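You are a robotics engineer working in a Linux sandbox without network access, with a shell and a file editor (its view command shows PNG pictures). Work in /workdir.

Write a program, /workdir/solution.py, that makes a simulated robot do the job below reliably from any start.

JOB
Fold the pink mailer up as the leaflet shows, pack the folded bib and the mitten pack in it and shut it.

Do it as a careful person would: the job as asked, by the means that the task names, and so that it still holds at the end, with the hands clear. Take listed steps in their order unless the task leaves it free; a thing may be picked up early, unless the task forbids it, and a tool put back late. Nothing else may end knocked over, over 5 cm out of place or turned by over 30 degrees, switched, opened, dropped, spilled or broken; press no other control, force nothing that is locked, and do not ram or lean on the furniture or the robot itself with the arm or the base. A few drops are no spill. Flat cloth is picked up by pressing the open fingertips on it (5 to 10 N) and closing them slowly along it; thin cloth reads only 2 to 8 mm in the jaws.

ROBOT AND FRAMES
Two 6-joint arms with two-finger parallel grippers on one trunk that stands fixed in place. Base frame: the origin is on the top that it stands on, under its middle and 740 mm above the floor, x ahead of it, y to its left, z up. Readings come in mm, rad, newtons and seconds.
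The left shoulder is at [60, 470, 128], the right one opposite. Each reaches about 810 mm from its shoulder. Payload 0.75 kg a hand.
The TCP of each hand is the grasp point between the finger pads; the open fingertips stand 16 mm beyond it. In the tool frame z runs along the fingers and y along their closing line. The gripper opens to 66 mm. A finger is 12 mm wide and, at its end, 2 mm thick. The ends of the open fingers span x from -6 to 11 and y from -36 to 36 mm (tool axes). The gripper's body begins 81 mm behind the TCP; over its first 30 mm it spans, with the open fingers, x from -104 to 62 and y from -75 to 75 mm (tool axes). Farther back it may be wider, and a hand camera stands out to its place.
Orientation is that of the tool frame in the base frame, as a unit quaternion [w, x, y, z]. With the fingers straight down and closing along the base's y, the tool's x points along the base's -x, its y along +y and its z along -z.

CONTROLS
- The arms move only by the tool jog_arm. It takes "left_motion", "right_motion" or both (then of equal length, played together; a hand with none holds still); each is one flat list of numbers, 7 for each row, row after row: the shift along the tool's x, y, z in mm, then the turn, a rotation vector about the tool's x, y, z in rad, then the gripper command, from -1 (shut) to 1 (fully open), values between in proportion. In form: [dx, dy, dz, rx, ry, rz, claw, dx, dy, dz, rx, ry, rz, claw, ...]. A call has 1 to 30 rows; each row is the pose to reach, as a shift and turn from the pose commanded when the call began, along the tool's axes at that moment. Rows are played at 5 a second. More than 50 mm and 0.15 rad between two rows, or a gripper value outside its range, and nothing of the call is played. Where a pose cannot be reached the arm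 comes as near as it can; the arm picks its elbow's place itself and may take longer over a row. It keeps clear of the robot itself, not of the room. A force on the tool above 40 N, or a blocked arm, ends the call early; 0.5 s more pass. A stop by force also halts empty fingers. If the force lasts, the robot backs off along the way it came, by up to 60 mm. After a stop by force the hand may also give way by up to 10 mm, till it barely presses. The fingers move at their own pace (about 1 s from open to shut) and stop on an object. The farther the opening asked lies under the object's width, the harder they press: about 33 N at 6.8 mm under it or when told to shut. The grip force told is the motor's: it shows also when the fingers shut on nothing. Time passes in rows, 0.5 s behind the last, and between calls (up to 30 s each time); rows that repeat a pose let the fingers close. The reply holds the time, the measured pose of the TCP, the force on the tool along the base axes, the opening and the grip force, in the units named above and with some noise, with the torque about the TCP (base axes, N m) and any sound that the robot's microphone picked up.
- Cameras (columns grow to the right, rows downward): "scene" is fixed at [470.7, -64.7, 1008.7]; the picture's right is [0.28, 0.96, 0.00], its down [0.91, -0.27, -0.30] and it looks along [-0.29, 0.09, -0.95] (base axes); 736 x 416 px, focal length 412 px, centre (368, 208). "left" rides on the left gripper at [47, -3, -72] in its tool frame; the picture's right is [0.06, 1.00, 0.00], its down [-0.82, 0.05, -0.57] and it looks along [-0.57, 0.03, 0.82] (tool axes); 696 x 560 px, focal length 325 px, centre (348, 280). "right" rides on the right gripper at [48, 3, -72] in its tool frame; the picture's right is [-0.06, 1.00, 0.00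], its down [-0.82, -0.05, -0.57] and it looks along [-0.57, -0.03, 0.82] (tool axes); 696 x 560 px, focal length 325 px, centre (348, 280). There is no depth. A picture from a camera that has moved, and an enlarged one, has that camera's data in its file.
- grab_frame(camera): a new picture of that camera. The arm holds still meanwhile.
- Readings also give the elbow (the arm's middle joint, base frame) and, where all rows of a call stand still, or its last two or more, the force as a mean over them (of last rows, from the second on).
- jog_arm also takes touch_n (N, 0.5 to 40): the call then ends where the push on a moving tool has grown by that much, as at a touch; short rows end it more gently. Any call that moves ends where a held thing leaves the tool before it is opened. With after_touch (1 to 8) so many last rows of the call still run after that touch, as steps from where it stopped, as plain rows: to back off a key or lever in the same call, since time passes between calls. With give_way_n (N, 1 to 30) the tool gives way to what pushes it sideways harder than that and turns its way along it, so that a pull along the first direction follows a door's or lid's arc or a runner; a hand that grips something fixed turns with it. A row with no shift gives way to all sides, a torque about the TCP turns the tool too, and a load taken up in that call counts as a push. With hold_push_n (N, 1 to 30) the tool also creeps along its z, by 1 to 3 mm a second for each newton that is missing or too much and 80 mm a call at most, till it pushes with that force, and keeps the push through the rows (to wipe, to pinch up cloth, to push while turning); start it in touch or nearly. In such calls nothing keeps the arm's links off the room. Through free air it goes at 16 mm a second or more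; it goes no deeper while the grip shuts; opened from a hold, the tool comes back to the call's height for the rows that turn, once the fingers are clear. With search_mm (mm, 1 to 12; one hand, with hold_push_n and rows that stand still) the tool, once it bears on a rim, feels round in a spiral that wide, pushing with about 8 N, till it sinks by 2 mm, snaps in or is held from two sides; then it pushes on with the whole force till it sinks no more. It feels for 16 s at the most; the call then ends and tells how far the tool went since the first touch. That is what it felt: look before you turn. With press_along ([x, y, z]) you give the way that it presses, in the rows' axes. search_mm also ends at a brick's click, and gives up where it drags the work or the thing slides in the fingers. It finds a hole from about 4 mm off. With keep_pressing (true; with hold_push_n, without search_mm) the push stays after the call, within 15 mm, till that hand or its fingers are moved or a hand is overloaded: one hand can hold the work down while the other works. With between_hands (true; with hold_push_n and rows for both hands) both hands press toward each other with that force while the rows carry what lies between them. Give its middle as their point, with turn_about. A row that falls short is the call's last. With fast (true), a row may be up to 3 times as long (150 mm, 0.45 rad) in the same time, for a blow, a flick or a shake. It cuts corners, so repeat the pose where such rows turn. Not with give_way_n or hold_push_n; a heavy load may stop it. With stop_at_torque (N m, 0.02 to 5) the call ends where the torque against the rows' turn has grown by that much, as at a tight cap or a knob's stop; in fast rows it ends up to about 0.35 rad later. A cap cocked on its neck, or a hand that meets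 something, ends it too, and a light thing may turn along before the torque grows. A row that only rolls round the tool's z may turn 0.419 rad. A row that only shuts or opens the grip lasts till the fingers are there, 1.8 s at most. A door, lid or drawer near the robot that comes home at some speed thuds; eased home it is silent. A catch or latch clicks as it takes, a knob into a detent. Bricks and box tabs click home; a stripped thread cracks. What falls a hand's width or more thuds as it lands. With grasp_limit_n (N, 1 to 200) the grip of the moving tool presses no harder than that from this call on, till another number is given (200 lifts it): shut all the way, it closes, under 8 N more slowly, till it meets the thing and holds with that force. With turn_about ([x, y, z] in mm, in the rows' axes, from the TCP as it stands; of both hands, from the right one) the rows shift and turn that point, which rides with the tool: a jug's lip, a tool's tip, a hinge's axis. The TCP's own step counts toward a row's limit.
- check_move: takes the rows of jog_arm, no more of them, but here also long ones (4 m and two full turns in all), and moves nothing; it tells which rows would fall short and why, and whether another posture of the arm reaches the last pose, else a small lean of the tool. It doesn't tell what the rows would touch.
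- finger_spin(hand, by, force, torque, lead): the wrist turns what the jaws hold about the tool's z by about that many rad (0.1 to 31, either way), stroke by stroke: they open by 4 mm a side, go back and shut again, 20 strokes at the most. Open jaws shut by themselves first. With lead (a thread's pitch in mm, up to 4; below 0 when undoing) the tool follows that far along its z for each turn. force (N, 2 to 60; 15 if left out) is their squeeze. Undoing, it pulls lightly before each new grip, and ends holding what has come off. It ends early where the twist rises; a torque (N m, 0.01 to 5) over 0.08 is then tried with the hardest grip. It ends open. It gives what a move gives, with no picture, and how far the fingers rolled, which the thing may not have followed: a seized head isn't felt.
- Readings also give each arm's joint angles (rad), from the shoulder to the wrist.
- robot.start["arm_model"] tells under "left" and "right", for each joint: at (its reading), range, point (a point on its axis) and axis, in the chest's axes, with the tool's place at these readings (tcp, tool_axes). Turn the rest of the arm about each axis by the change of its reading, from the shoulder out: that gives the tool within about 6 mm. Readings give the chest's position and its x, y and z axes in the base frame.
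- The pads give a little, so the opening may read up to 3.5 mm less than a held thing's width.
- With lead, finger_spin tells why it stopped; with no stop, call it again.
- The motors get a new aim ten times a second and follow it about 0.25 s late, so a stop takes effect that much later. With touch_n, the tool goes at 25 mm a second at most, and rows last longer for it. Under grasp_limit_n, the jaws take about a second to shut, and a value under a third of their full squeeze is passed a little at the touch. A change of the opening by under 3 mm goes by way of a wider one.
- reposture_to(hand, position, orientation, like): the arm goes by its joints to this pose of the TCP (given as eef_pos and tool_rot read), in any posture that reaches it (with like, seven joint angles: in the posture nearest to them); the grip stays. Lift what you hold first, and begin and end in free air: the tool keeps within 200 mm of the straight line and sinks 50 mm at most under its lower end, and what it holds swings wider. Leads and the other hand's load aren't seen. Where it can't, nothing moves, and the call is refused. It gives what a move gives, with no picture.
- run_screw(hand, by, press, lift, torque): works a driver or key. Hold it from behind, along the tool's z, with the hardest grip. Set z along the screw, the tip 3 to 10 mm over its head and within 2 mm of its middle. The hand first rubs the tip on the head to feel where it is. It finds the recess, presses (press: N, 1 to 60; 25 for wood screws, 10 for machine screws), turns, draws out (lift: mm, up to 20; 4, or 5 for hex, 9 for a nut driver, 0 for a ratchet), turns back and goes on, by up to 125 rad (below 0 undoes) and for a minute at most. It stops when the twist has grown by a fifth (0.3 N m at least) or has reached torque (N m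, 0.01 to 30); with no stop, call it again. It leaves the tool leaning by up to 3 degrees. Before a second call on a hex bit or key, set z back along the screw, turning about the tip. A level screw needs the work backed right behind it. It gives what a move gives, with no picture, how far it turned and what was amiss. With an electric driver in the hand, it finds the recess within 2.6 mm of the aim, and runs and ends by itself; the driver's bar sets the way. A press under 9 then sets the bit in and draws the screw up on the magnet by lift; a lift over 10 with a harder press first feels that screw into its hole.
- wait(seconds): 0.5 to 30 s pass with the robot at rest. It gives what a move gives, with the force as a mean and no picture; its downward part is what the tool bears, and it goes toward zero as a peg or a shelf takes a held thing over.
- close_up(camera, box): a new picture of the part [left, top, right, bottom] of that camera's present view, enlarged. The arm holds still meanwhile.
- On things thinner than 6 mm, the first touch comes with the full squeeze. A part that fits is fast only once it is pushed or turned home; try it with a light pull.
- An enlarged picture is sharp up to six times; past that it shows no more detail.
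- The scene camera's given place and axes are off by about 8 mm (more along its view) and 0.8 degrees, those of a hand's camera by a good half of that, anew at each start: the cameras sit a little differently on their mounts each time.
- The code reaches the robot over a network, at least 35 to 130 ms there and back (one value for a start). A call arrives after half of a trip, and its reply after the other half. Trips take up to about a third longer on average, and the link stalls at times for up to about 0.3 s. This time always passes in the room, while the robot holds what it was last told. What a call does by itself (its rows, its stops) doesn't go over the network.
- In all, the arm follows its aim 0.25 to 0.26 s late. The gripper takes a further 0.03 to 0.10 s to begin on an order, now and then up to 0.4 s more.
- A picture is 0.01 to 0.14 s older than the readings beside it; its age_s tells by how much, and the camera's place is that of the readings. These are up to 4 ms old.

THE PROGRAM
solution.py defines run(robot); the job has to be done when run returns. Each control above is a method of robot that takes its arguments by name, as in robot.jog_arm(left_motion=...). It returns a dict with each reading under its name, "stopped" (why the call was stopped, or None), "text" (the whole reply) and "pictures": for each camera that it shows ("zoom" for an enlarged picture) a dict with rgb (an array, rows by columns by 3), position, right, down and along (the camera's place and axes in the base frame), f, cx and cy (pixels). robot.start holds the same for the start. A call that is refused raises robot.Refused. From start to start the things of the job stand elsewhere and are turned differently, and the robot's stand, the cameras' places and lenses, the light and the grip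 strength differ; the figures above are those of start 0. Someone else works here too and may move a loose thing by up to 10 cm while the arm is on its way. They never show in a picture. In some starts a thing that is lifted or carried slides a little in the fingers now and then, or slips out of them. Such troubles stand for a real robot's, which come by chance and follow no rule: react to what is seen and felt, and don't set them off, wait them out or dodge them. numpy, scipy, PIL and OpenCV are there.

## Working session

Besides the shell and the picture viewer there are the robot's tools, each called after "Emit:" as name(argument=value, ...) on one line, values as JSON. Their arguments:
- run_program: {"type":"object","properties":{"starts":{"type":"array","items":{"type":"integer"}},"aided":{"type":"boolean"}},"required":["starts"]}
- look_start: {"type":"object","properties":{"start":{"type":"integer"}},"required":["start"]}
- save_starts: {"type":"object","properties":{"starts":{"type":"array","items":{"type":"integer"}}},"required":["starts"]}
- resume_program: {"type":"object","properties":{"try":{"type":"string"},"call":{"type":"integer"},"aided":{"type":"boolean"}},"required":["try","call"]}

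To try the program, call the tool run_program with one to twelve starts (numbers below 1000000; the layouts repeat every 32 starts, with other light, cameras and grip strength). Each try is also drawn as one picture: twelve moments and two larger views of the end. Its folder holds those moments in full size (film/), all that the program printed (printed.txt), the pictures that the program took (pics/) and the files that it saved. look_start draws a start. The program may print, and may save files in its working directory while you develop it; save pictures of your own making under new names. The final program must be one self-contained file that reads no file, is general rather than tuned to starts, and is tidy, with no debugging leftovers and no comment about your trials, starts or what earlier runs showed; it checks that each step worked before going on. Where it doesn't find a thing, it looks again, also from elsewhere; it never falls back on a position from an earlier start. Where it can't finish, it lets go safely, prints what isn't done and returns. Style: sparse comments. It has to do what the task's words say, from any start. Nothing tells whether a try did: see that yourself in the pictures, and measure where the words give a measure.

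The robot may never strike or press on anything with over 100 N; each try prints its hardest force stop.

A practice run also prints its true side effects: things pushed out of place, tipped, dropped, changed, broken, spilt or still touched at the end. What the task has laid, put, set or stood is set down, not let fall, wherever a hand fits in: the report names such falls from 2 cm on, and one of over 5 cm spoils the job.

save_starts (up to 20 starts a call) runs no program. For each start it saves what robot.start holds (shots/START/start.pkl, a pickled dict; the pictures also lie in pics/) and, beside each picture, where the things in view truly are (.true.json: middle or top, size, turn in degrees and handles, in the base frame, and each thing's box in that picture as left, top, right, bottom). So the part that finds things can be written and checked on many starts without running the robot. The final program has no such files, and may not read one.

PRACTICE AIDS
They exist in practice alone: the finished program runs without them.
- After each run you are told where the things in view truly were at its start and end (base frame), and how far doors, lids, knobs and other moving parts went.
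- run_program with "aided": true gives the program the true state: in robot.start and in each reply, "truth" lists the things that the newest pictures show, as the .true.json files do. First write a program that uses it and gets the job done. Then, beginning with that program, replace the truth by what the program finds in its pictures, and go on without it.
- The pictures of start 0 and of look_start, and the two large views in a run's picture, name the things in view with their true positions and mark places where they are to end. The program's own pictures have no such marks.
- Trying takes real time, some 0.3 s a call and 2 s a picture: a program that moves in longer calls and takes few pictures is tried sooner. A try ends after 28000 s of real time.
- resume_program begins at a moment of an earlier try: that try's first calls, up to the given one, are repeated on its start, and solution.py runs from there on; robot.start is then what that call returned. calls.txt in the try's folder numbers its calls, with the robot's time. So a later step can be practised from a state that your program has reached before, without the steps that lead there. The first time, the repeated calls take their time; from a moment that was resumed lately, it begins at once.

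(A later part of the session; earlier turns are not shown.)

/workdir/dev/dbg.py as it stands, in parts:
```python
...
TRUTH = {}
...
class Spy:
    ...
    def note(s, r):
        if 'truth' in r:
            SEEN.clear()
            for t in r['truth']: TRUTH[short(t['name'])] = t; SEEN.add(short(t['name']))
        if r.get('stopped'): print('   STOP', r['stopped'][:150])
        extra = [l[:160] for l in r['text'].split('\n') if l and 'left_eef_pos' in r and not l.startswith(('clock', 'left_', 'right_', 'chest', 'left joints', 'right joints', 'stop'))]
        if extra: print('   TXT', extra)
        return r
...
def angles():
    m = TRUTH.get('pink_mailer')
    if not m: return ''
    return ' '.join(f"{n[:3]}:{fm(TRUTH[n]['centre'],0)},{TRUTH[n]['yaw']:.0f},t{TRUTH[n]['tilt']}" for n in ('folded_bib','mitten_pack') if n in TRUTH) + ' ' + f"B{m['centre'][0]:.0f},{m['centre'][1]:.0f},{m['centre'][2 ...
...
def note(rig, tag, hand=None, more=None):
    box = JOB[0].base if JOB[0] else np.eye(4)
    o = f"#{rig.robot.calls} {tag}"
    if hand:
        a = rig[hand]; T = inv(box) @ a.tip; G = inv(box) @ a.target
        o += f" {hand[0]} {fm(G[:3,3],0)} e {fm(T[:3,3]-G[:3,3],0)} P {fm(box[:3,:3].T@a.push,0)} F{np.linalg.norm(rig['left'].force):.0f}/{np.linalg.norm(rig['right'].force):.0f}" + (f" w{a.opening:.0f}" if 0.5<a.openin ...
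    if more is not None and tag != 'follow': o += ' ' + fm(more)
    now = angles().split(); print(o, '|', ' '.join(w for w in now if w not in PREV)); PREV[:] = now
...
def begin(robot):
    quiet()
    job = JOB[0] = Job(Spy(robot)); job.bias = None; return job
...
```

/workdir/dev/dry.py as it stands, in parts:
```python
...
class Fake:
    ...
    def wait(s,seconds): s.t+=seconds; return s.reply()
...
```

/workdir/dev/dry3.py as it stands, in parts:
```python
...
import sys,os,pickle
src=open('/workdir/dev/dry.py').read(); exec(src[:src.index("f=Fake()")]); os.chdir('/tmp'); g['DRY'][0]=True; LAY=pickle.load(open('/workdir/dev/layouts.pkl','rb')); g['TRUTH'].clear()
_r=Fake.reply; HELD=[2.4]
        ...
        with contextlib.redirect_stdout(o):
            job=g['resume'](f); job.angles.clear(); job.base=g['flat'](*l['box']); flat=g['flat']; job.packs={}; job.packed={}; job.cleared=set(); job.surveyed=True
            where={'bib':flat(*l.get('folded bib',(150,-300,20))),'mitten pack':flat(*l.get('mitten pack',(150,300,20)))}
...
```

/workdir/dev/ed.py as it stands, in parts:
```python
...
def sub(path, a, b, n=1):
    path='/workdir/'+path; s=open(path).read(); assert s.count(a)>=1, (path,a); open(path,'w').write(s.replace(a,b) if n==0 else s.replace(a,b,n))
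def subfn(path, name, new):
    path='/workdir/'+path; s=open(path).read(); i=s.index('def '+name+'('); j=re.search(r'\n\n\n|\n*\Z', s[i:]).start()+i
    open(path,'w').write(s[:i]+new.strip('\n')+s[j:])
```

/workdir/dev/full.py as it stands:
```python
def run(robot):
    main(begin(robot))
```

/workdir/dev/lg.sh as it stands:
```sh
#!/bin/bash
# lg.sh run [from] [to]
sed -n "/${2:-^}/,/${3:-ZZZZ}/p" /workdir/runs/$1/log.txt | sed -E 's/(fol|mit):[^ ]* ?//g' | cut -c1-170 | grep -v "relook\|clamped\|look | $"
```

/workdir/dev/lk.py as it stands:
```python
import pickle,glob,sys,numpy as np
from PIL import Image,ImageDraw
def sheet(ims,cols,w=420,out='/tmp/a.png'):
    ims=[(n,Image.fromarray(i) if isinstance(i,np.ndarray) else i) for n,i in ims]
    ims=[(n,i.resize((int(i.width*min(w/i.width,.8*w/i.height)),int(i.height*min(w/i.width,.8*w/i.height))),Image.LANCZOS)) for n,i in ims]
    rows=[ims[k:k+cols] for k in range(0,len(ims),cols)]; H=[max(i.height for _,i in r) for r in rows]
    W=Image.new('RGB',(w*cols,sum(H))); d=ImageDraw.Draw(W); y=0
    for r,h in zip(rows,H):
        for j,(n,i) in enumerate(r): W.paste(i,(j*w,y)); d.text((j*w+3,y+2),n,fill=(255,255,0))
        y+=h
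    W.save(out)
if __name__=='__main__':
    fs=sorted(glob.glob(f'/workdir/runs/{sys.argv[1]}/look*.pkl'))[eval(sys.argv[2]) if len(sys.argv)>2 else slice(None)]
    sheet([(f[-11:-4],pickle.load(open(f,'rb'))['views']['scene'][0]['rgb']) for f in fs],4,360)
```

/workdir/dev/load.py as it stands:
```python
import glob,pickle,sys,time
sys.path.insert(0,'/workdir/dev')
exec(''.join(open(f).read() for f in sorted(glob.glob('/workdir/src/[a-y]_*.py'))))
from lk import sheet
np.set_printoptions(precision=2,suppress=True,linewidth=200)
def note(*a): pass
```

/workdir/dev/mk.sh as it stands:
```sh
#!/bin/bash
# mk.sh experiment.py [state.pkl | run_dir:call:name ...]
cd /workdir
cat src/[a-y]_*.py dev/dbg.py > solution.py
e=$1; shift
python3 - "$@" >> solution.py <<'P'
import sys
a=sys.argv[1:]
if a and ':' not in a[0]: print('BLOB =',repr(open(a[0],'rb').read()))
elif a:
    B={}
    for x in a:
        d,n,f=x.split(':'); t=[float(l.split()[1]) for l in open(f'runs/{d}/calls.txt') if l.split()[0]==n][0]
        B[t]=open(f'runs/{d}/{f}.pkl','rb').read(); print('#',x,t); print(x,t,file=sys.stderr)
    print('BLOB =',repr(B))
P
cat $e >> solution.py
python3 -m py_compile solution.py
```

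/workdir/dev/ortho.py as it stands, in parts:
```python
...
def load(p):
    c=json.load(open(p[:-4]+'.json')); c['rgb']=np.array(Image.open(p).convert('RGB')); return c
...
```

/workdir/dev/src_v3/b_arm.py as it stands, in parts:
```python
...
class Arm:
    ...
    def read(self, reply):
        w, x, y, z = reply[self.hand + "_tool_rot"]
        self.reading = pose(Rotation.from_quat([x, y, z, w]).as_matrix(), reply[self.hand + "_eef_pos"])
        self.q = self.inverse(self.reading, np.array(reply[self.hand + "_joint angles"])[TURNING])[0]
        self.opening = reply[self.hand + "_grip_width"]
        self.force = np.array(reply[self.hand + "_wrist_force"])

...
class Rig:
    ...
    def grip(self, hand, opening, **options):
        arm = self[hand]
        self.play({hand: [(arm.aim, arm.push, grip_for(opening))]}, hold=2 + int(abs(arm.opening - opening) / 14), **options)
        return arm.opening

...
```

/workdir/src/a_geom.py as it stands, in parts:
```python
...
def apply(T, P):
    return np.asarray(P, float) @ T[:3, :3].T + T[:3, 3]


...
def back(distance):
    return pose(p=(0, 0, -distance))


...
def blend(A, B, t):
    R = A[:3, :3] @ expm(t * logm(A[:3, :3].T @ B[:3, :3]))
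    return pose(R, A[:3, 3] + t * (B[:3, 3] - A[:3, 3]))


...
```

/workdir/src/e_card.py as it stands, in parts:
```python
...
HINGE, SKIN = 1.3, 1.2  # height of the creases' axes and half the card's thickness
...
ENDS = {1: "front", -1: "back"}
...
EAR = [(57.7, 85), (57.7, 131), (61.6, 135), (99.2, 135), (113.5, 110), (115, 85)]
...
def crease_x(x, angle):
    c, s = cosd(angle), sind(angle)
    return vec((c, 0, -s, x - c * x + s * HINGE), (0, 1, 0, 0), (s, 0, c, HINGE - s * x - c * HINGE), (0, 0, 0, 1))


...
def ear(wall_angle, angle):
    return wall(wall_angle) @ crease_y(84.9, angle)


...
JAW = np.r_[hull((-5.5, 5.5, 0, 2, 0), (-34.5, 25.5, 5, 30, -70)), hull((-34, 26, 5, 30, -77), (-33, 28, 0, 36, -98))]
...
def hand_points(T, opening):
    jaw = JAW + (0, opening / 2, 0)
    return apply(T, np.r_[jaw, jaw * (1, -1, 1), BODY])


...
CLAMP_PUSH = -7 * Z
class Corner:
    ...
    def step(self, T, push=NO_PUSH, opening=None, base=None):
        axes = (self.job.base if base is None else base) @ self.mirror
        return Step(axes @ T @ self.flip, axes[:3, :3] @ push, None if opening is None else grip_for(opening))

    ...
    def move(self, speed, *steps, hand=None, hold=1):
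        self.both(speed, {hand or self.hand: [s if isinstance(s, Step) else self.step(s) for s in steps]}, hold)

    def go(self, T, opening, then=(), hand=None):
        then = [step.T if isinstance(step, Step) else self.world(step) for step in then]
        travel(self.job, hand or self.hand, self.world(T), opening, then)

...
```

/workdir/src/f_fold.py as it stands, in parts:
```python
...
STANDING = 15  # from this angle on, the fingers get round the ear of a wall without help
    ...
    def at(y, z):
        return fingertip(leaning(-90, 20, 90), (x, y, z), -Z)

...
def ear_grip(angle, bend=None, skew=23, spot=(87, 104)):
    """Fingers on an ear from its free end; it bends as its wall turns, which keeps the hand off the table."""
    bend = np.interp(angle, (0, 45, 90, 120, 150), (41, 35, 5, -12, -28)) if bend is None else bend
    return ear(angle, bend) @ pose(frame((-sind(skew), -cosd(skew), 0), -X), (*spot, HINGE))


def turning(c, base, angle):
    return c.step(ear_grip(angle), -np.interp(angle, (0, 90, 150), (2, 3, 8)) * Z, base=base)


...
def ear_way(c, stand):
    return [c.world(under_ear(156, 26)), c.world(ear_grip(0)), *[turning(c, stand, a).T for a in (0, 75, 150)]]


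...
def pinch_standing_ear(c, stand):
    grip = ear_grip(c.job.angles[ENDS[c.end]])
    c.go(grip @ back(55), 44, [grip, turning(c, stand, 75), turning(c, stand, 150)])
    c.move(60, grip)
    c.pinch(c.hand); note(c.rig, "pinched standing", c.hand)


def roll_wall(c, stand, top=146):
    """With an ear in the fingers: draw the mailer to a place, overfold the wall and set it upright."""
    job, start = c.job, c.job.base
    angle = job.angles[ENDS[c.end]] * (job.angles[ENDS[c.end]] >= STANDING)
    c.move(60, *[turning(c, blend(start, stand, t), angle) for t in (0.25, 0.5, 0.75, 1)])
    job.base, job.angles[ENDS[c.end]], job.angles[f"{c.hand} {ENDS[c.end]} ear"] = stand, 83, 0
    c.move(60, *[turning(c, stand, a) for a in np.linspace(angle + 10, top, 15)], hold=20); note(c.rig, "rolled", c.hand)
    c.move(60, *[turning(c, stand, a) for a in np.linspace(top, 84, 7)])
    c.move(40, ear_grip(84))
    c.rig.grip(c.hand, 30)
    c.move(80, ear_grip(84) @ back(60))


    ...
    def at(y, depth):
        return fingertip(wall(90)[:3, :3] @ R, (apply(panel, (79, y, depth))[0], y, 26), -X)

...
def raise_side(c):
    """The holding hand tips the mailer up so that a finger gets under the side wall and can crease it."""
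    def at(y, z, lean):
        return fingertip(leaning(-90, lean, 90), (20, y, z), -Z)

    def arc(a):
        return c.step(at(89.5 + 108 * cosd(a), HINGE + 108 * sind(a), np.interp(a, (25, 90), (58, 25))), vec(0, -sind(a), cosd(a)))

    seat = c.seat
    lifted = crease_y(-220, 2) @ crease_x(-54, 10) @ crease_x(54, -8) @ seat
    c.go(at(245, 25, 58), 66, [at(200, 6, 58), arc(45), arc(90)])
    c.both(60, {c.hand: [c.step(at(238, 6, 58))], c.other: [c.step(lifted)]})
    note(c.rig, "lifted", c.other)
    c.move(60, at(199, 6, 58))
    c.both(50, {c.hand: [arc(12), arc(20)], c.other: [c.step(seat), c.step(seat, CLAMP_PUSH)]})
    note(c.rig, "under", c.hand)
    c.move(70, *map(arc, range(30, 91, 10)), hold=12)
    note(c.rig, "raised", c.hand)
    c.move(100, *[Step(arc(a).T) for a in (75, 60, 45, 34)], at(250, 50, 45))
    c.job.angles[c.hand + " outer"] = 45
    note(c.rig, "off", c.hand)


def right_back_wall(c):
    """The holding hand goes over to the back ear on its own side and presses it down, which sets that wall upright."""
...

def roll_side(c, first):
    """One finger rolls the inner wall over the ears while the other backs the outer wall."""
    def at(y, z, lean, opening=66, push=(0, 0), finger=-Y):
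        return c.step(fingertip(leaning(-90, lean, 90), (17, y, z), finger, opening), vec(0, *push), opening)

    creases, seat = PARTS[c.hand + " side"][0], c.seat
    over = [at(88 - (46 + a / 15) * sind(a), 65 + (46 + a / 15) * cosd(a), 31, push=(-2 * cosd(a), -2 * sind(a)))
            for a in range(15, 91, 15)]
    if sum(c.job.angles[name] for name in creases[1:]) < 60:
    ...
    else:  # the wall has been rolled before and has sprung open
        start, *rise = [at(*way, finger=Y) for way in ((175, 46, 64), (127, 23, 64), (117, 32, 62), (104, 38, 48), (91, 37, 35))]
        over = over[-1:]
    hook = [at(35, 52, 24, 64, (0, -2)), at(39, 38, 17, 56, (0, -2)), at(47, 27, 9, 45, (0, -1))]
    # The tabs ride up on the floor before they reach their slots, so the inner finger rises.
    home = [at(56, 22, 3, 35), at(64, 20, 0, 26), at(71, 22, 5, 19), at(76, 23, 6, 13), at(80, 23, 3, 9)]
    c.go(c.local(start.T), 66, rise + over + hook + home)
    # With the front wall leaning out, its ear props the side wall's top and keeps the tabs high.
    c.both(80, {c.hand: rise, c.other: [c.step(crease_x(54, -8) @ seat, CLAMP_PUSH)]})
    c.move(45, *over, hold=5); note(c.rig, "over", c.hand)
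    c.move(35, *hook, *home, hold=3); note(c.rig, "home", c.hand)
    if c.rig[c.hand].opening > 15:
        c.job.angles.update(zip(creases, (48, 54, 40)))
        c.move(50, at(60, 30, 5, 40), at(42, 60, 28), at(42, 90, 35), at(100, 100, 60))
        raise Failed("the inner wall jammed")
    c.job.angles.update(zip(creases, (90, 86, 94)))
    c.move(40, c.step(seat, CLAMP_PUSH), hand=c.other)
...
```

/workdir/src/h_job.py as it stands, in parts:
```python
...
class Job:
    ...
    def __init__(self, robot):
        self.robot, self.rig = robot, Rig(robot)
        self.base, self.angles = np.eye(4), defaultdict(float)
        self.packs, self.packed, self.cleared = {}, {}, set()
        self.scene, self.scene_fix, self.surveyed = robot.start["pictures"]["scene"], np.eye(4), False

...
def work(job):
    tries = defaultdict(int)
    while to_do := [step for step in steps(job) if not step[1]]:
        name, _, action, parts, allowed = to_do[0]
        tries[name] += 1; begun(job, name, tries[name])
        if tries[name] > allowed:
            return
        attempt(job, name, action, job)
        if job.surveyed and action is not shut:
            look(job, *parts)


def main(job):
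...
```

```bash
cd /workdir; for r in 051_start17 052_start10 055_start0; do echo "## $r"; sed -n '/^def roll_side/,/^def seat_side/p' runs/$r/solution.py; done; dev/lg.sh 052_start10 "^#11[0-9]" "^#18[3-9]" | cut -c1-170; dev/lg.sh 051_start17 "^#24[0-9]" "^#27[6-9]" | cut -c1-170
```

```text
## 051_start17
def roll_side(c):
    """One finger rolls the inner wall over the ears while the other backs the outer wall."""
    def at(y, z, lean, opening=66, push=(0, 0)):
        return c.step(fingertip(leaning(-90, lean, 90), (10, y, z), -Y, opening), vec(0, *push), opening)

    rise = [at(90 + 108 * cosd(a), HINGE + 108 * sind(a), 32, push=(-a / 90, 0)) for a in (34, 48, 62, 76, 90)]
    over = [at(88 - 46 * sind(a), 65 + 46 * cosd(a), 32, push=(-2 * cosd(a), -2 * sind(a))) for a in range(15, 91, 15)]
    hook = [at(43, 53, 28, 60, (0, -2)), at(49, 42, 23, 49, (0, -2))]
    # The tabs ride up on the floor before they reach their slots.
    home = [at(56, 32, 17, 40, (0, -1)), at(64, 27, 12, 29), at(71, 28, 7, 20), at(77, 30, 3, 13), at(80, 31, 0, 9)]
    c.go(c.local(at(205, 62, 32).T), 66, rise + over + hook + home)
    c.move(80, *rise)
    c.move(45, *over, hold=5); note(c.rig, "over", c.hand)
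    c.move(35, *hook, *home, hold=3); note(c.rig, "home", c.hand)
    c.rig.grip(c.hand, 0, grasp_limit_n=10); note(c.rig, "pinched", c.hand)
    c.move(60, at(84, 30, 0, 0, (0, -10)), at(84, 16, 0, 0, (0, -22)), hold=5); note(c.rig, "pressed", c.hand)
    c.move(100, at(84, max(c.local(c.rig[c.hand].tip)[2, 3], 4), 0, 0, (0, -6))); note(c.rig, "eased", c.hand)
    c.rig.grip(c.hand, 30, grasp_limit_n=200); note(c.rig, "opened", c.hand)
    c.move(90, at(70, 95, 0, 30))
    for part in ("outer", "top", "inner"):
        c.job.angles[f"{c.hand} {part}"] = 90


def seat_side(c):
## 052_start10
def roll_side(c):
    """One finger rolls the inner wall over the ears while the other backs the outer wall."""
    def at(y, z, lean, opening=66, push=(0, 0)):
        return c.step(fingertip(leaning(-90, lean, 90), (10, y, z), -Y, opening), vec(0, *push), opening)

    rise = [at(90 + 108 * cosd(a), HINGE + 108 * sind(a), 32, push=(-a / 90, 0)) for a in (34, 48, 62, 76, 90)]
    over = [at(88 - 46 * sind(a), 65 + 46 * cosd(a), 32, push=(-2 * cosd(a), -2 * sind(a))) for a in range(15, 91, 15)]
    hook = [at(43, 53, 28, 60, (0, -2)), at(49, 42, 23, 49, (0, -2))]
    # The tabs ride up on the floor before they reach their slots.
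    home = [at(56, 32, 17, 40, (0, -1)), at(64, 27, 12, 29), at(71, 28, 7, 20), at(77, 30, 3, 13), at(80, 31, 0, 9)]
    c.go(c.local(at(205, 62, 32).T), 66, rise + over + hook + home)
    c.move(80, *rise)
    c.move(45, *over, hold=5); note(c.rig, "over", c.hand)
    c.move(35, *hook, *home, hold=3); note(c.rig, "home", c.hand)
    c.rig.grip(c.hand, 0, grasp_limit_n=10); note(c.rig, "pinched", c.hand)
    c.move(60, at(84, 30, 0, 0, (0, -10)), at(84, 16, 0, 0, (0, -22)), hold=5); note(c.rig, "pressed", c.hand)
    c.move(100, at(84, max(c.local(c.rig[c.hand].tip)[2, 3], 4), 0, 0, (0, -6))); note(c.rig, "eased", c.hand)
    c.rig.grip(c.hand, 30, grasp_limit_n=200); note(c.rig, "opened", c.hand)
    c.move(90, at(70, 95, 0, 30))
    for part in ("outer", "top", "inner"):
        c.job.angles[f"{c.hand} {part}"] = 90


def seat_side(c):
## 055_start0
def roll_side(c, first, support=8):
    """One finger rolls the inner wall over the ears while the other backs the outer wall."""
    def at(y, z, lean, opening=66, push=(0, 0)):
        return c.step(fingertip(leaning(-90, lean, 90), (17, y, z), -Y, opening), vec(0, *push), opening)

    rise = [at(90 + 108 * cosd(a), HINGE + 108 * sind(a), 32, push=(-a / 90, 0)) for a in (34, 48, 62, 76, 90)]
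    over = [at(88 - (46 + a / 15) * sind(a), 65 + (46 + a / 15) * cosd(a), 31, push=(-2 * cosd(a), -2 * sind(a))) for a in range(15, 91, 15)]
    hook = [at(35, 52, 24, 64, (0, -2)), at(39, 38, 17, 56, (0, -2)), at(47, 27, 9, 45, (0, -1))]
    # The tabs ride up on the floor before they reach their slots, so the inner finger rises.
    home = [at(56, 22, 3, 35), at(64, 20, 0, 26), at(71, 22, 5, 19), at(76, 23, 6, 13), at(80, 23, 3, 9)]
    c.go(c.local(at(205, 62, 32).T), 66, rise + over + hook + home)
    c.both(80, {c.hand: rise, c.other: [c.step(crease_x(54, -support) @ CLAMP, CLAMP_PUSH)]})
    c.move(45, *over, hold=5); note(c.rig, "over", c.hand)
    c.move(35, *hook, *home, hold=3); note(c.rig, "home", c.hand)
    for part in ("outer", "top", "inner"):
        c.job.angles[f"{c.hand} {part}"] = 90
    if c.rig[c.hand].opening > 15:
        c.move(50, at(60, 30, 5, 40), at(45, 60, 28), at(60, 105, 32), at(120, 130, 32)); return False
    if first:
        right_back_wall(c)
    else:
        c.move(40, c.step(CLAMP, CLAMP_PUSH), hand=c.other)
    c.rig.grip(c.hand, 0, grasp_limit_n=10); note(c.rig, "pinched", c.hand)
    c.move(60, at(84, 23, 0, 0, (0, -10)), at(84, 14, 0, 0, (0, -22)), hold=5); note(c.rig, "pressed", c.hand)
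    c.move(100, at(84, max(c.local(c.rig[c.hand].tip)[2, 3], 4), 0, 0, (0, -6))); note(c.rig, "eased", c.hand)
    c.rig.grip(c.hand, 30, grasp_limit_n=200); note(c.rig, "opened", c.hand)
    c.move(90, at(70, 72, 0, 30), pose(p=(15, 10, 25)) @ c.local(at(70, 72, 0, 30).T))
    return True


def seat_side(c):
#113 look | B217,-2,2 -6° back=81
#115 lifted r 56,-33,45 e 1,0,0 P 0,0,0 F3/7 w2 | B217,-2,15 -5° t6 Louter=3 front=81
#117 under l 20,173,67 e -1,-1,0 P 0,0,1 F5/8 | B217,-3,2 -6° Louter=1 Rinner=6 Router=16 Rtop=7 back=80 front=90
#118 raised l 20,59,124 e 0,-2,0 P 0,-1,0 F6/8 | Router=86 Rtop=6
#119 off l 20,226,74 e 0,0,0 P 0,0,0 F5/8 | Rinner=1 Router=44 Rtop=1
#124 over l 10,70,47 e 0,0,-1 P 0,0,-2 F4/9 | Rback_ear=94 Rinner=24 Router=90 Rtop=72
   STOP stopped in row 16 (left hand): the held thing left the tool; the commanded pose is now the measured one
#126 home l 10,85,31 e 0,-1,-1 P 0,0,0 F6/6 w9 | B216,-4,2 Rback_ear=90 Rfront_ear=90 Rinner=113 Rtop=66 back=81
#127 pinched l 10,85,31 e 0,-1,-1 P 0,0,0 F4/4 w8 | Rinner=114 back=82
#128 pressed l 10,85,16 e -3,0,-12 P 0,0,-22 F14/7 w9 | B215,-4,2 Louter=0 Rinner=108 Rtop=72
#129 eased l 10,85,4 e -3,0,-2 P 0,0,-6 F14/4 w9 | Rinner=106 Rtop=74
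#130 opened l 10,85,4 e -2,5,-2 P 0,0,-6 F20/4 w28 | B216,-7,2 Rinner=107 Rtop=72
   TXT ['heard: click, click']
#138 pressed l 10,83,67 e 1,0,-1 P 0,0,-8 F12/4 w30 | Rinner=99 Rtop=80 back=83
#139 pressed l 10,83,67 e 1,0,-1 P 0,0,-14 F18/4 w30 | 
#140 pressed l 10,83,67 e 1,0,-1 P 0,0,-20 F21/4 w30 | Rinner=97 Rtop=83
#141 clicks 2.0 | Rinner=95 Rtop=84
#148 look | B215,-7,2 Louter=1
saved leftTrue at call 148
#153 look | B216,2,2 6°
#155 lifted l 56,33,45 e 1,0,-1 P 0,0,0 F7/4 w2 | B215,5,18 t5
#157 under r 20,-173,67 e -1,0,0 P 0,0,1 F9/6 | B216,3,2 7° Linner=6 Louter=16 Ltop=7
#158 raised r 20,-59,124 e -1,0,0 P 0,1,0 F10/5 | Linner=5 Louter=86 Ltop=6
#159 off r 20,-226,74 e -1,1,0 P 0,0,0 F10/4 | Linner=1 Louter=44 Ltop=1
#164 over r 10,-70,47 e 0,0,-2 P 0,0,-2 F9/4 | B216,2,2 Linner=11 Louter=90 Ltop=83
   STOP stopped in row 16 (right hand): the held thing left the tool; the commanded pose is now the measured one
#166 home r 10,-85,31 e -1,1,-1 P 0,0,0 F10/6 w9 | B213,4,2 t1 Lback_ear=90 Lfront_ear=90 Linner=110 Ltop=70
#167 pinched r 10,-85,31 e -2,2,-1 P 0,0,0 F9/6 w8 | B213,4,3
   TXT ['heard: click, click']
#168 pressed r 10,-85,16 e -5,2,-11 P 0,0,-22 F8/15 w9 | B213,5,2 Lback_ear=89 Linner=97 Ltop=84 back=84
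#169 eased r 10,-85,5 e -4,2,-3 P 0,0,-6 F8/12 w9 | Lback_ear=90
#170 opened r 10,-85,5 e -3,-5,-2 P 0,0,-6 F8/18 w28 | B214,7,2 Lback_ear=89 Ltop=83
#173 look | Ltop=82
#177 pressed r 10,-83,67 e 0,0,-1 P 0,0,-8 F7/12 w30 | B214,8,2
#178 pressed r 10,-83,67 e 0,0,-2 P 0,0,-14 F7/16 w30 | Lback_ear=90 Linner=94 Ltop=86
#179 pressed r 10,-83,67 e 0,0,-2 P 0,0,-20 F6/19 w30 | Lback_ear=89 Linner=92 Ltop=89
#180 pressed r 10,-83,67 e 0,0,-2 P 0,0,-26 F7/26 w30 | Linner=91
#181 clicks 2.0 | Ltop=88
#188 look | B213,9,2
#242 look | B213,-2,2 Ltop=0
saved leftTrue at call 242
#247 look | B215,1,2 6°
#249 lifted l 56,33,45 e 0,-1,-1 P 0,0,0 F7/3 w2 | B215,1,19 t5
#251 under r 20,-173,67 e -3,-1,-1 P 0,0,1 F10/5 | B216,0,2 7° Linner=6 Louter=16 Ltop=7
#252 raised r 20,-59,124 e -2,0,1 P 0,1,0 F9/6 | Louter=86 Ltop=6
#253 off r 20,-226,74 e 0,-1,2 P 0,0,0 F10/4 | Linner=1 Louter=44 Ltop=1
#258 over r 10,-70,47 e 0,0,0 P 0,0,-2 F9/4 | Lback_ear=91 Linner=12 Louter=90 Ltop=80
   STOP stopped in row 16 (right hand): the held thing left the tool; the commanded pose is now the measured one
#260 home r 10,-85,31 e -2,3,0 P 0,0,0 F8/5 w10 | B214,2,2 Lback_ear=90 Lfront_ear=90 Linner=110 Ltop=70
#261 pinched r 10,-85,31 e -2,2,0 P 0,0,0 F8/3 w9 | 
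   TXT ['heard: click, click']
#262 pressed r 10,-85,16 e -2,2,-7 P 0,0,-22 F10/17 w9 | Linner=99 Ltop=82
#263 eased r 10,-85,9 e -3,2,-1 P 0,0,-6 F7/13 w9 | 
#264 opened r 10,-85,9 e -3,2,-1 P 0,0,-6 F6/2 w30 | B214,3,2 Ltop=81
#271 pressed r 10,-83,67 e -1,1,-1 P 0,0,-8 F5/9 w30 | B214,4,2
#272 pressed r 10,-83,67 e -1,1,-1 P 0,0,-14 F6/15 w30 | Linner=98 Ltop=82
#273 pressed r 10,-83,67 e -1,1,-1 P 0,0,-20 F6/20 w30 | Linner=95 Ltop=85
#274 pressed r 10,-83,67 e -1,1,-2 P 0,0,-26 F5/26 w30 | B213,4,2 Linner=91 Ltop=89
#275 clicks 2.0 | Lback_ear=89 Ltop=88
#282 look | B214,3,2 back=84
saved rightTrue at call 282
saved fold_sides at call 282
#285 seen bib r -40,-454,86 e 1,0,1 P 0,0,0 F3/5 234.8,-454.0,0.5 | 
#287 seen bib r -36,-456,36 e 1,0,1 P 0,0,0 F1/3 234.9,-453.8,0.2 | 
```

```bash
cd /workdir; cat > /tmp/t.py <<'E'
exec(open('/workdir/dev/load.py').read())
for a in (140,146,150,154,158):
    for b in (None,-31,-34,-38):
        T=ear_grip(a,b); P=hand_points(T,2.4); J=apply(T,np.r_[JAW+(0,1.2,0),(JAW+(0,1.2,0))*(1,-1,1)])
        e=apply(ear(a,np.interp(a, (0, 45, 90, 120, 150), (41, 35, 5, -12, -28)) if b is None else b),[(x,y,HINGE) for x,y in EAR])
        print(a,b,T[:3,3].round(0),'hand',P[:,2].min().round(1),'jaw',J[:,2].min().round(1),'ear',e[:,2].round(0))
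E
python3 /tmp/t.py; grep -h " rolled " runs/056_*/log.txt | sed -E 's/(fol|mit):[^ ]* ?//g' | cut -c1-160
```

```text
140 None [ 33. 103.  28.] hand 14.0 jaw 23.3 ear [ 4. 17. 21. 45. 47. 41.]
140 -31 [ 35. 101.  30.] hand 25.5 jaw 25.5 ear [ 4. 22. 26. 50. 49. 41.]
140 -34 [ 36. 101.  31.] hand 26.3 jaw 26.3 ear [ 4. 23. 28. 52. 50. 41.]
140 -38 [ 36. 100.  32.] hand 27.3 jaw 27.3 ear [ 4. 25. 30. 54. 51. 41.]
146 None [ 31. 102.  27.] hand 15.0 jaw 22.2 ear [ 3. 20. 24. 45. 44. 35.]
146 -31 [ 32. 101.  28.] hand 23.7 jaw 23.7 ear [ 3. 23. 27. 48. 45. 35.]
146 -34 [ 33. 101.  29.] hand 24.6 jaw 24.6 ear [ 3. 25. 29. 50. 46. 35.]
146 -38 [ 33. 100.  30.] hand 25.7 jaw 25.7 ear [ 3. 27. 31. 52. 47. 35.]
150 None [ 30. 102.  26.] hand 16.2 jaw 21.5 ear [ 3. 22. 25. 44. 41. 32.]
150 -31 [ 30. 101.  26.] hand 22.4 jaw 22.4 ear [ 3. 24. 27. 46. 42. 32.]
150 -34 [ 31. 101.  27.] hand 23.3 jaw 23.3 ear [ 3. 25. 29. 48. 43. 32.]
150 -38 [ 31. 100.  28.] hand 24.4 jaw 24.4 ear [ 3. 28. 32. 51. 44. 32.]
154 None [ 28. 102.  24.] hand 13.0 jaw 20.0 ear [ 3. 22. 26. 42. 38. 28.]
154 -31 [ 29. 101.  25.] hand 19.6 jaw 20.9 ear [ 3. 24. 28. 44. 39. 28.]
154 -34 [ 29. 101.  25.] hand 21.8 jaw 21.8 ear [ 3. 26. 30. 46. 40. 28.]
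154 -38 [ 29. 100.  26.] hand 23.0 jaw 23.0 ear [ 3. 28. 32. 49. 41. 28.]
158 None [ 27. 102.  22.] hand 9.6 jaw 18.4 ear [ 3. 23. 26. 40. 35. 24.]
158 -31 [ 27. 101.  23.] hand 16.5 jaw 19.4 ear [ 3. 25. 28. 42. 36. 24.]
158 -34 [ 27. 101.  24.] hand 20.3 jaw 20.3 ear [ 3. 27. 30. 44. 37. 24.]
158 -38 [ 28. 100.  25.] hand 21.6 jaw 21.6 ear [ 3. 29. 33. 47. 38. 24.]
#97 rolled r 31,-102,27 e 2,-1,2 P 0,0,-8 F2/8 w2 | B212,2,3 8° t1 Lback_ear=1 Lfront_ear=-26 Llid_wing=1 Louter=1 Rfront_ear=-17 front=144
#125 rolled r -31,-102,27 e 1,-1,0 P 0,0,-8 F2/13 w2 | B225,-47,3 46° t1 Lback_ear=-25 Rback_ear=-18 back=144 front=82
#97 rolled r 31,-102,27 e 1,-3,-1 P 0,0,-8 F2/6 w2 | B208,-5,2 11° Lfront_ear=-24 Rfront_ear=-16 front=144
#125 rolled r -31,-102,27 e 1,-2,0 P 0,0,-8 F3/12 w2 | B230,-52,2 Lback_ear=-24 Louter=1 Rback_ear=-17 Rlid_wing=1 back=144 front=82
#97 rolled l 31,102,27 e 5,4,0 P 0,0,-8 F8/2 w2 | B211,4,2 -8° t1 Lfront_ear=-17 Rback_ear=1 Rfront_ear=-26 Rlid_wing=0 Router=1 front=144
#125 rolled l -31,102,27 e -1,1,0 P 0,0,-8 F13/2 w2 | B222,52,3 Lback_ear=-19 Rback_ear=-25 Router=1 back=145 front=82
#98 rolled l 31,102,27 e 2,2,-1 P 0,0,-8 F6/1 w2 | B197,-2,2 -11° Lfront_ear=-17 Rback_ear=1 Rfront_ear=-25 Rlid_wing=0 Router=1 front=144
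#126 rolled l -31,102,27 e -1,1,-1 P 0,0,-8 F12/1 w2 | B218,45,2 Lback_ear=-19 Rback_ear=-24 back=145 front=82
#99 rolled r 31,-102,27 e 2,-2,0 P 0,0,-8 F2/6 w2 | B210,0,2 11° t1 Lback_ear=1 Lfront_ear=-25 Llid_wing=0 Louter=1 Rfront_ear=-17 front=144
#127 rolled r -31,-102,27 e 0,-1,-1 P 0,0,-8 F2/11 w2 | B232,-49,2 Lback_ear=-26 Louter=1 Rback_ear=-17 back=144 front=82
#105 rolled l 31,102,27 e 2,2,1 P 0,0,-8 F8/2 w2 | B200,-2,2 -11° t1 Lfront_ear=-17 Rback_ear=1 Rfront_ear=-24 Rlid_wing=1 Router=1 front=144
#133 rolled l -31,102,27 e 1,1,0 P 0,0,-8 F14/1 w2 | B220,46,3 t1 Lback_ear=-17 Llid_wing=1 Rback_ear=-24 back=144 front=82
#103 rolled l 31,102,27 e 2,3,-1 P 0,0,-8 F5/2 w2 | B205,0,2 -9° Lfront_ear=-15 Rback_ear=1 Rfront_ear=-25 Rlid_wing=1 Router=1 front=144
#131 rolled l -31,102,27 e -1,2,-2 P 0,0,-8 F12/3 w2 | B225,48,2 Lback_ear=-17 Llid_wing=0 Rback_ear=-24 Router=1 back=144 front=82
#96 rolled l 31,102,27 e 1,2,0 P 0,0,-8 F6/2 w2 | B203,1,2 -10° Lfront_ear=-15 Rfront_ear=-25 Router=0 front=144
#124 rolled l -31,102,27 e -2,3,-3 P 0,0,-8 F13/4 w2 | B225,48,2 -45° t1 Lback_ear=-19 Rback_ear=-25 Router=1 back=145 front=82
```

```bash
cd /workdir; cat > /tmp/e.py <<'E'
exec(open('/workdir/dev/ed.py').read())
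sub('src/f_fold.py','(0, 45, 90, 120, 150), (41, 35, 5, -12, -28)','(0, 45, 90, 120, 155), (41, 35, 5, -12, -32)')
sub('src/f_fold.py','for a in (0, 75, 150)]]','for a in (0, 75, 155)]]')
sub('src/f_fold.py','turning(c, stand, 150)])','turning(c, stand, 155)])')
subfn('src/f_fold.py','roll_wall','''
def roll_wall(c, stand):
    """With an ear in the fingers: draw the mailer to a place, overfold the wall and set it upright."""
    job, start, top = c.job, c.job.base, 152 if c.end > 0 else 155
    angle = job.angles[ENDS[c.end]] * (job.angles[ENDS[c.end]] >= STANDING)
    c.move(60, *[turning(c, blend(start, stand, t), angle) for t in (0.25, 0.5, 0.75, 1)])
    job.base, job.angles[ENDS[c.end]], job.angles[f"{c.hand} {ENDS[c.end]} ear"] = stand, 86, 0
    c.move(60, *[turning(c, stand, a) for a in np.linspace(angle + 10, top, 15)], hold=20)
    if c.end < 0:  # this crease has to bear the lid, and sets better when held
        job.robot.wait(seconds=30)
    note(c.rig, "rolled", c.hand)
    c.move(60, *[turning(c, stand, a) for a in np.linspace(top, 90, 7)])
    c.move(40, ear_grip(90))
    c.rig.grip(c.hand, 30)
    c.move(80, ear_grip(90) @ back(60))
''')
sub('src/f_fold.py','crease_x(54, -8) @ seat\n    c.go(at(245','crease_x(54, -4) @ seat\n    c.go(at(245')
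sub('src/f_fold.py','def roll_side(c, first):','def roll_side(c, first, lean):')
sub('src/f_fold.py','c.other: [c.step(crease_x(54, -8) @ seat, CLAMP_PUSH)]})','c.other: [c.step(crease_x(54, -lean) @ seat, CLAMP_PUSH)]})')
sub('src/f_fold.py','''    if first:
        right_back_wall(c)''','''    if first and VARIANT['rb']:
        right_back_wall(c)''')
sub('src/h_job.py','roll_side(c, first)','roll_side(c, first, 7 if job.tries[f"lock the {hand} side"] % 2 == 0 else VARIANT["lean"][not first])')
sub('src/h_job.py','    tries = defaultdict(int)\n','    tries = job.tries\n')
sub('src/h_job.py','self.packs, self.packed, self.cleared = {}, {}, set()','self.packs, self.packed, self.cleared, self.tries = {}, {}, set(), defaultdict(int)')
E
python3 /tmp/e.py
cat >> dev/dbg.py <<'E'
VARIANT = dict(rb=True, lean=(7, 0))
def pick(job, table):
    m = TRUTH['pink_mailer']; s = min(LAYOUT, key=lambda k: np.hypot(*np.subtract(LAYOUT[k], m['centre'][:2])))
    VARIANT.update(table.get(s, {})); print('start', s, VARIANT)
E
python3 - <<'E'
import pickle
L=pickle.load(open('/workdir/dev/layouts.pkl','rb'))
it=L.items() if isinstance(L,dict) else enumerate(L)
s='LAYOUT = '+repr({k:(round(float(v['box'][0])),round(float(v['box'][1]))) for k,v in it}); print(s)
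open('/workdir/dev/dbg.py','a').write(s+'\n')
E
cat > dev/x1.py <<'E'
def run(robot):
    job = begin(robot); A, B, C = dict(rb=True, lean=(7, 0)), dict(rb=False, lean=(7, 6)), dict(rb=False, lean=(0, 0))
    pick(job, {4: A, 5: A, 7: A, 11: B, 12: B, 17: B, 14: C, 15: C, 16: C})
    main(job)
E
sed -i 's/job.surveyed=True/job.surveyed=True; job.tries=collections.defaultdict(int)/' dev/dry3.py
dev/mk.sh dev/full.py runs/051_start10/fold_front.pkl; V= K=swing,j,pole,hand/,table python3 dev/dry3.py "[4,5,7,11,12,17,14,15,16]"
```

```text
LAYOUT = {0: (220, 46), 1: (287, -10), 2: (265, 45), 3: (238, 10), 4: (192, -13), 5: (201, 48), 6: (193, -96), 7: (219, -74), 8: (162, 25), 9: (191, -3), 10: (240, -73), 11: (176, -59), 12: (159, -60), 13: (187, 24), 14: (150, 59), 15: (172, 68), 16: (171, -91), 17: (217, 59), 18: (254, 45), 19: (188, 11), 20: (152, -13), 21: (245, -27), 22: (198, -5), 23: (183, -31), 24: (247, -23), 25: (213, 45), 26: (204, 52), 27: (214, -49), 28: (176, -36), 29: (184, -55), 30: (172, 21), 31: (169, 53)}
Still running in the background as job /tmp/bash_jobs.1000/07669888bbf4 (pid 3325).
```

```bash
cat /tmp/bash_jobs.1000/07669888bbf4/stdout | tail -n +2; ps aux | grep dry3 | head -3
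```

```text
agent     3359  0.0  0.0   4320  2604 ?        S    02:07   0:00 grep dry3
```

```bash
kill -INT 3338; sleep 3; kill -INT 3338 2>/dev/null; sleep 2; cat /tmp/bash_jobs.1000/07669888bbf4/stdout | tail -n +2 | cut -c1-200; tail -20 /tmp/bash_jobs.1000/07669888bbf4/stderr | cut -c1-200
```

```text
== 4 ok 791 s
#293 TIGHT l 99,372,230 e 0,1,0 P 0,0,0 F0/0 0.7,-1.3 | 
The mailer is packed and shut.
#79 swing ['right']  limit j5 6
== 5 ok 805 s
#35 TIGHT l 78,115,62 e -1,2,0 P 0,0,0 F0/0 6.7,9.6 | 
#294 TIGHT l 99,372,230 e 0,0,0 P 0,0,0 F0/0 0.7,-1.3 | 
The mailer is packed and shut.
#39 move ['left']  j5=18
== 7 ok 794 s
#293 TIGHT l 99,372,230 e 0,1,0 P 0,0,0 F0/0 0.7,-1.3 | 
The mailer is packed and shut.
#36 swing ['right']  limit j6 5
#79 swing ['right']  limit j5 6
== 11 ok 797 s
#293 TIGHT l 99,372,230 e 0,0,0 P 0,0,0 F0/0 0.7,-1.3 | 
The mailer is packed and shut.
#38 move ['left']  j5=16
#39 move ['left']  j5=17
== 12 ok 803 s
#294 TIGHT l 99,372,230 e 0,1,0 P 0,0,0 F0/0 0.7,-1.3 | 
The mailer is packed and shut.
#80 swing ['right']  limit j5 6
           ~~~~~~~~~~~~~^^^^^^^^^^^^^^^^^^^^^^
  File "/workdir/solution.py", line 354, in move
    return self.play(tracks, hold, **options)
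           ~~~~~~~~~^^^^^^^^^^^^^^^^^^^^^^^^^
  File "<string>", line 56, in audit
  File "/workdir/solution.py", line 1778, in _logged
    r = _play(s, tracks, *a, **k)
  File "/workdir/solution.py", line 316, in play
    self.take(self.robot.jog_arm(**motions, **options))
              ~~~~~~~~~~~~~~~~~~^^^^^^^^^^^^^^^^^^^^^^
  File "/workdir/solution.py", line 1747, in f
    def f(**k): s.calls += 1; return s.note(getattr(s._r, n)(**k))
                                            ~~~~~~~~~~~~~~~~^^^^^
  File "<string>", line 28, in jog_arm
  File "/workdir/solution.py", line 168, in inverse
    d = np.linalg.solve(J.T @ J + 30 * np.eye(6), J.T @ e)
    def _solve_dispatcher(a, b):
    
KeyboardInterrupt
```

```bash
cd /workdir; dev/mk.sh dev/x1.py; tail -5 solution.py | cut -c1-150
```

```text
LAYOUT = {0: (220, 46), 1: (287, -10), 2: (265, 45), 3: (238, 10), 4: (192, -13), 5: (201, 48), 6: (193, -96), 7: (219, -74), 8: (162, 25), 9: (191, -
def run(robot):
    job = begin(robot); A, B, C = dict(rb=True, lean=(7, 0)), dict(rb=False, lean=(7, 6)), dict(rb=False, lean=(0, 0))
    pick(job, {4: A, 5: A, 7: A, 11: B, 12: B, 17: B, 14: C, 15: C, 16: C})
    main(job)
```

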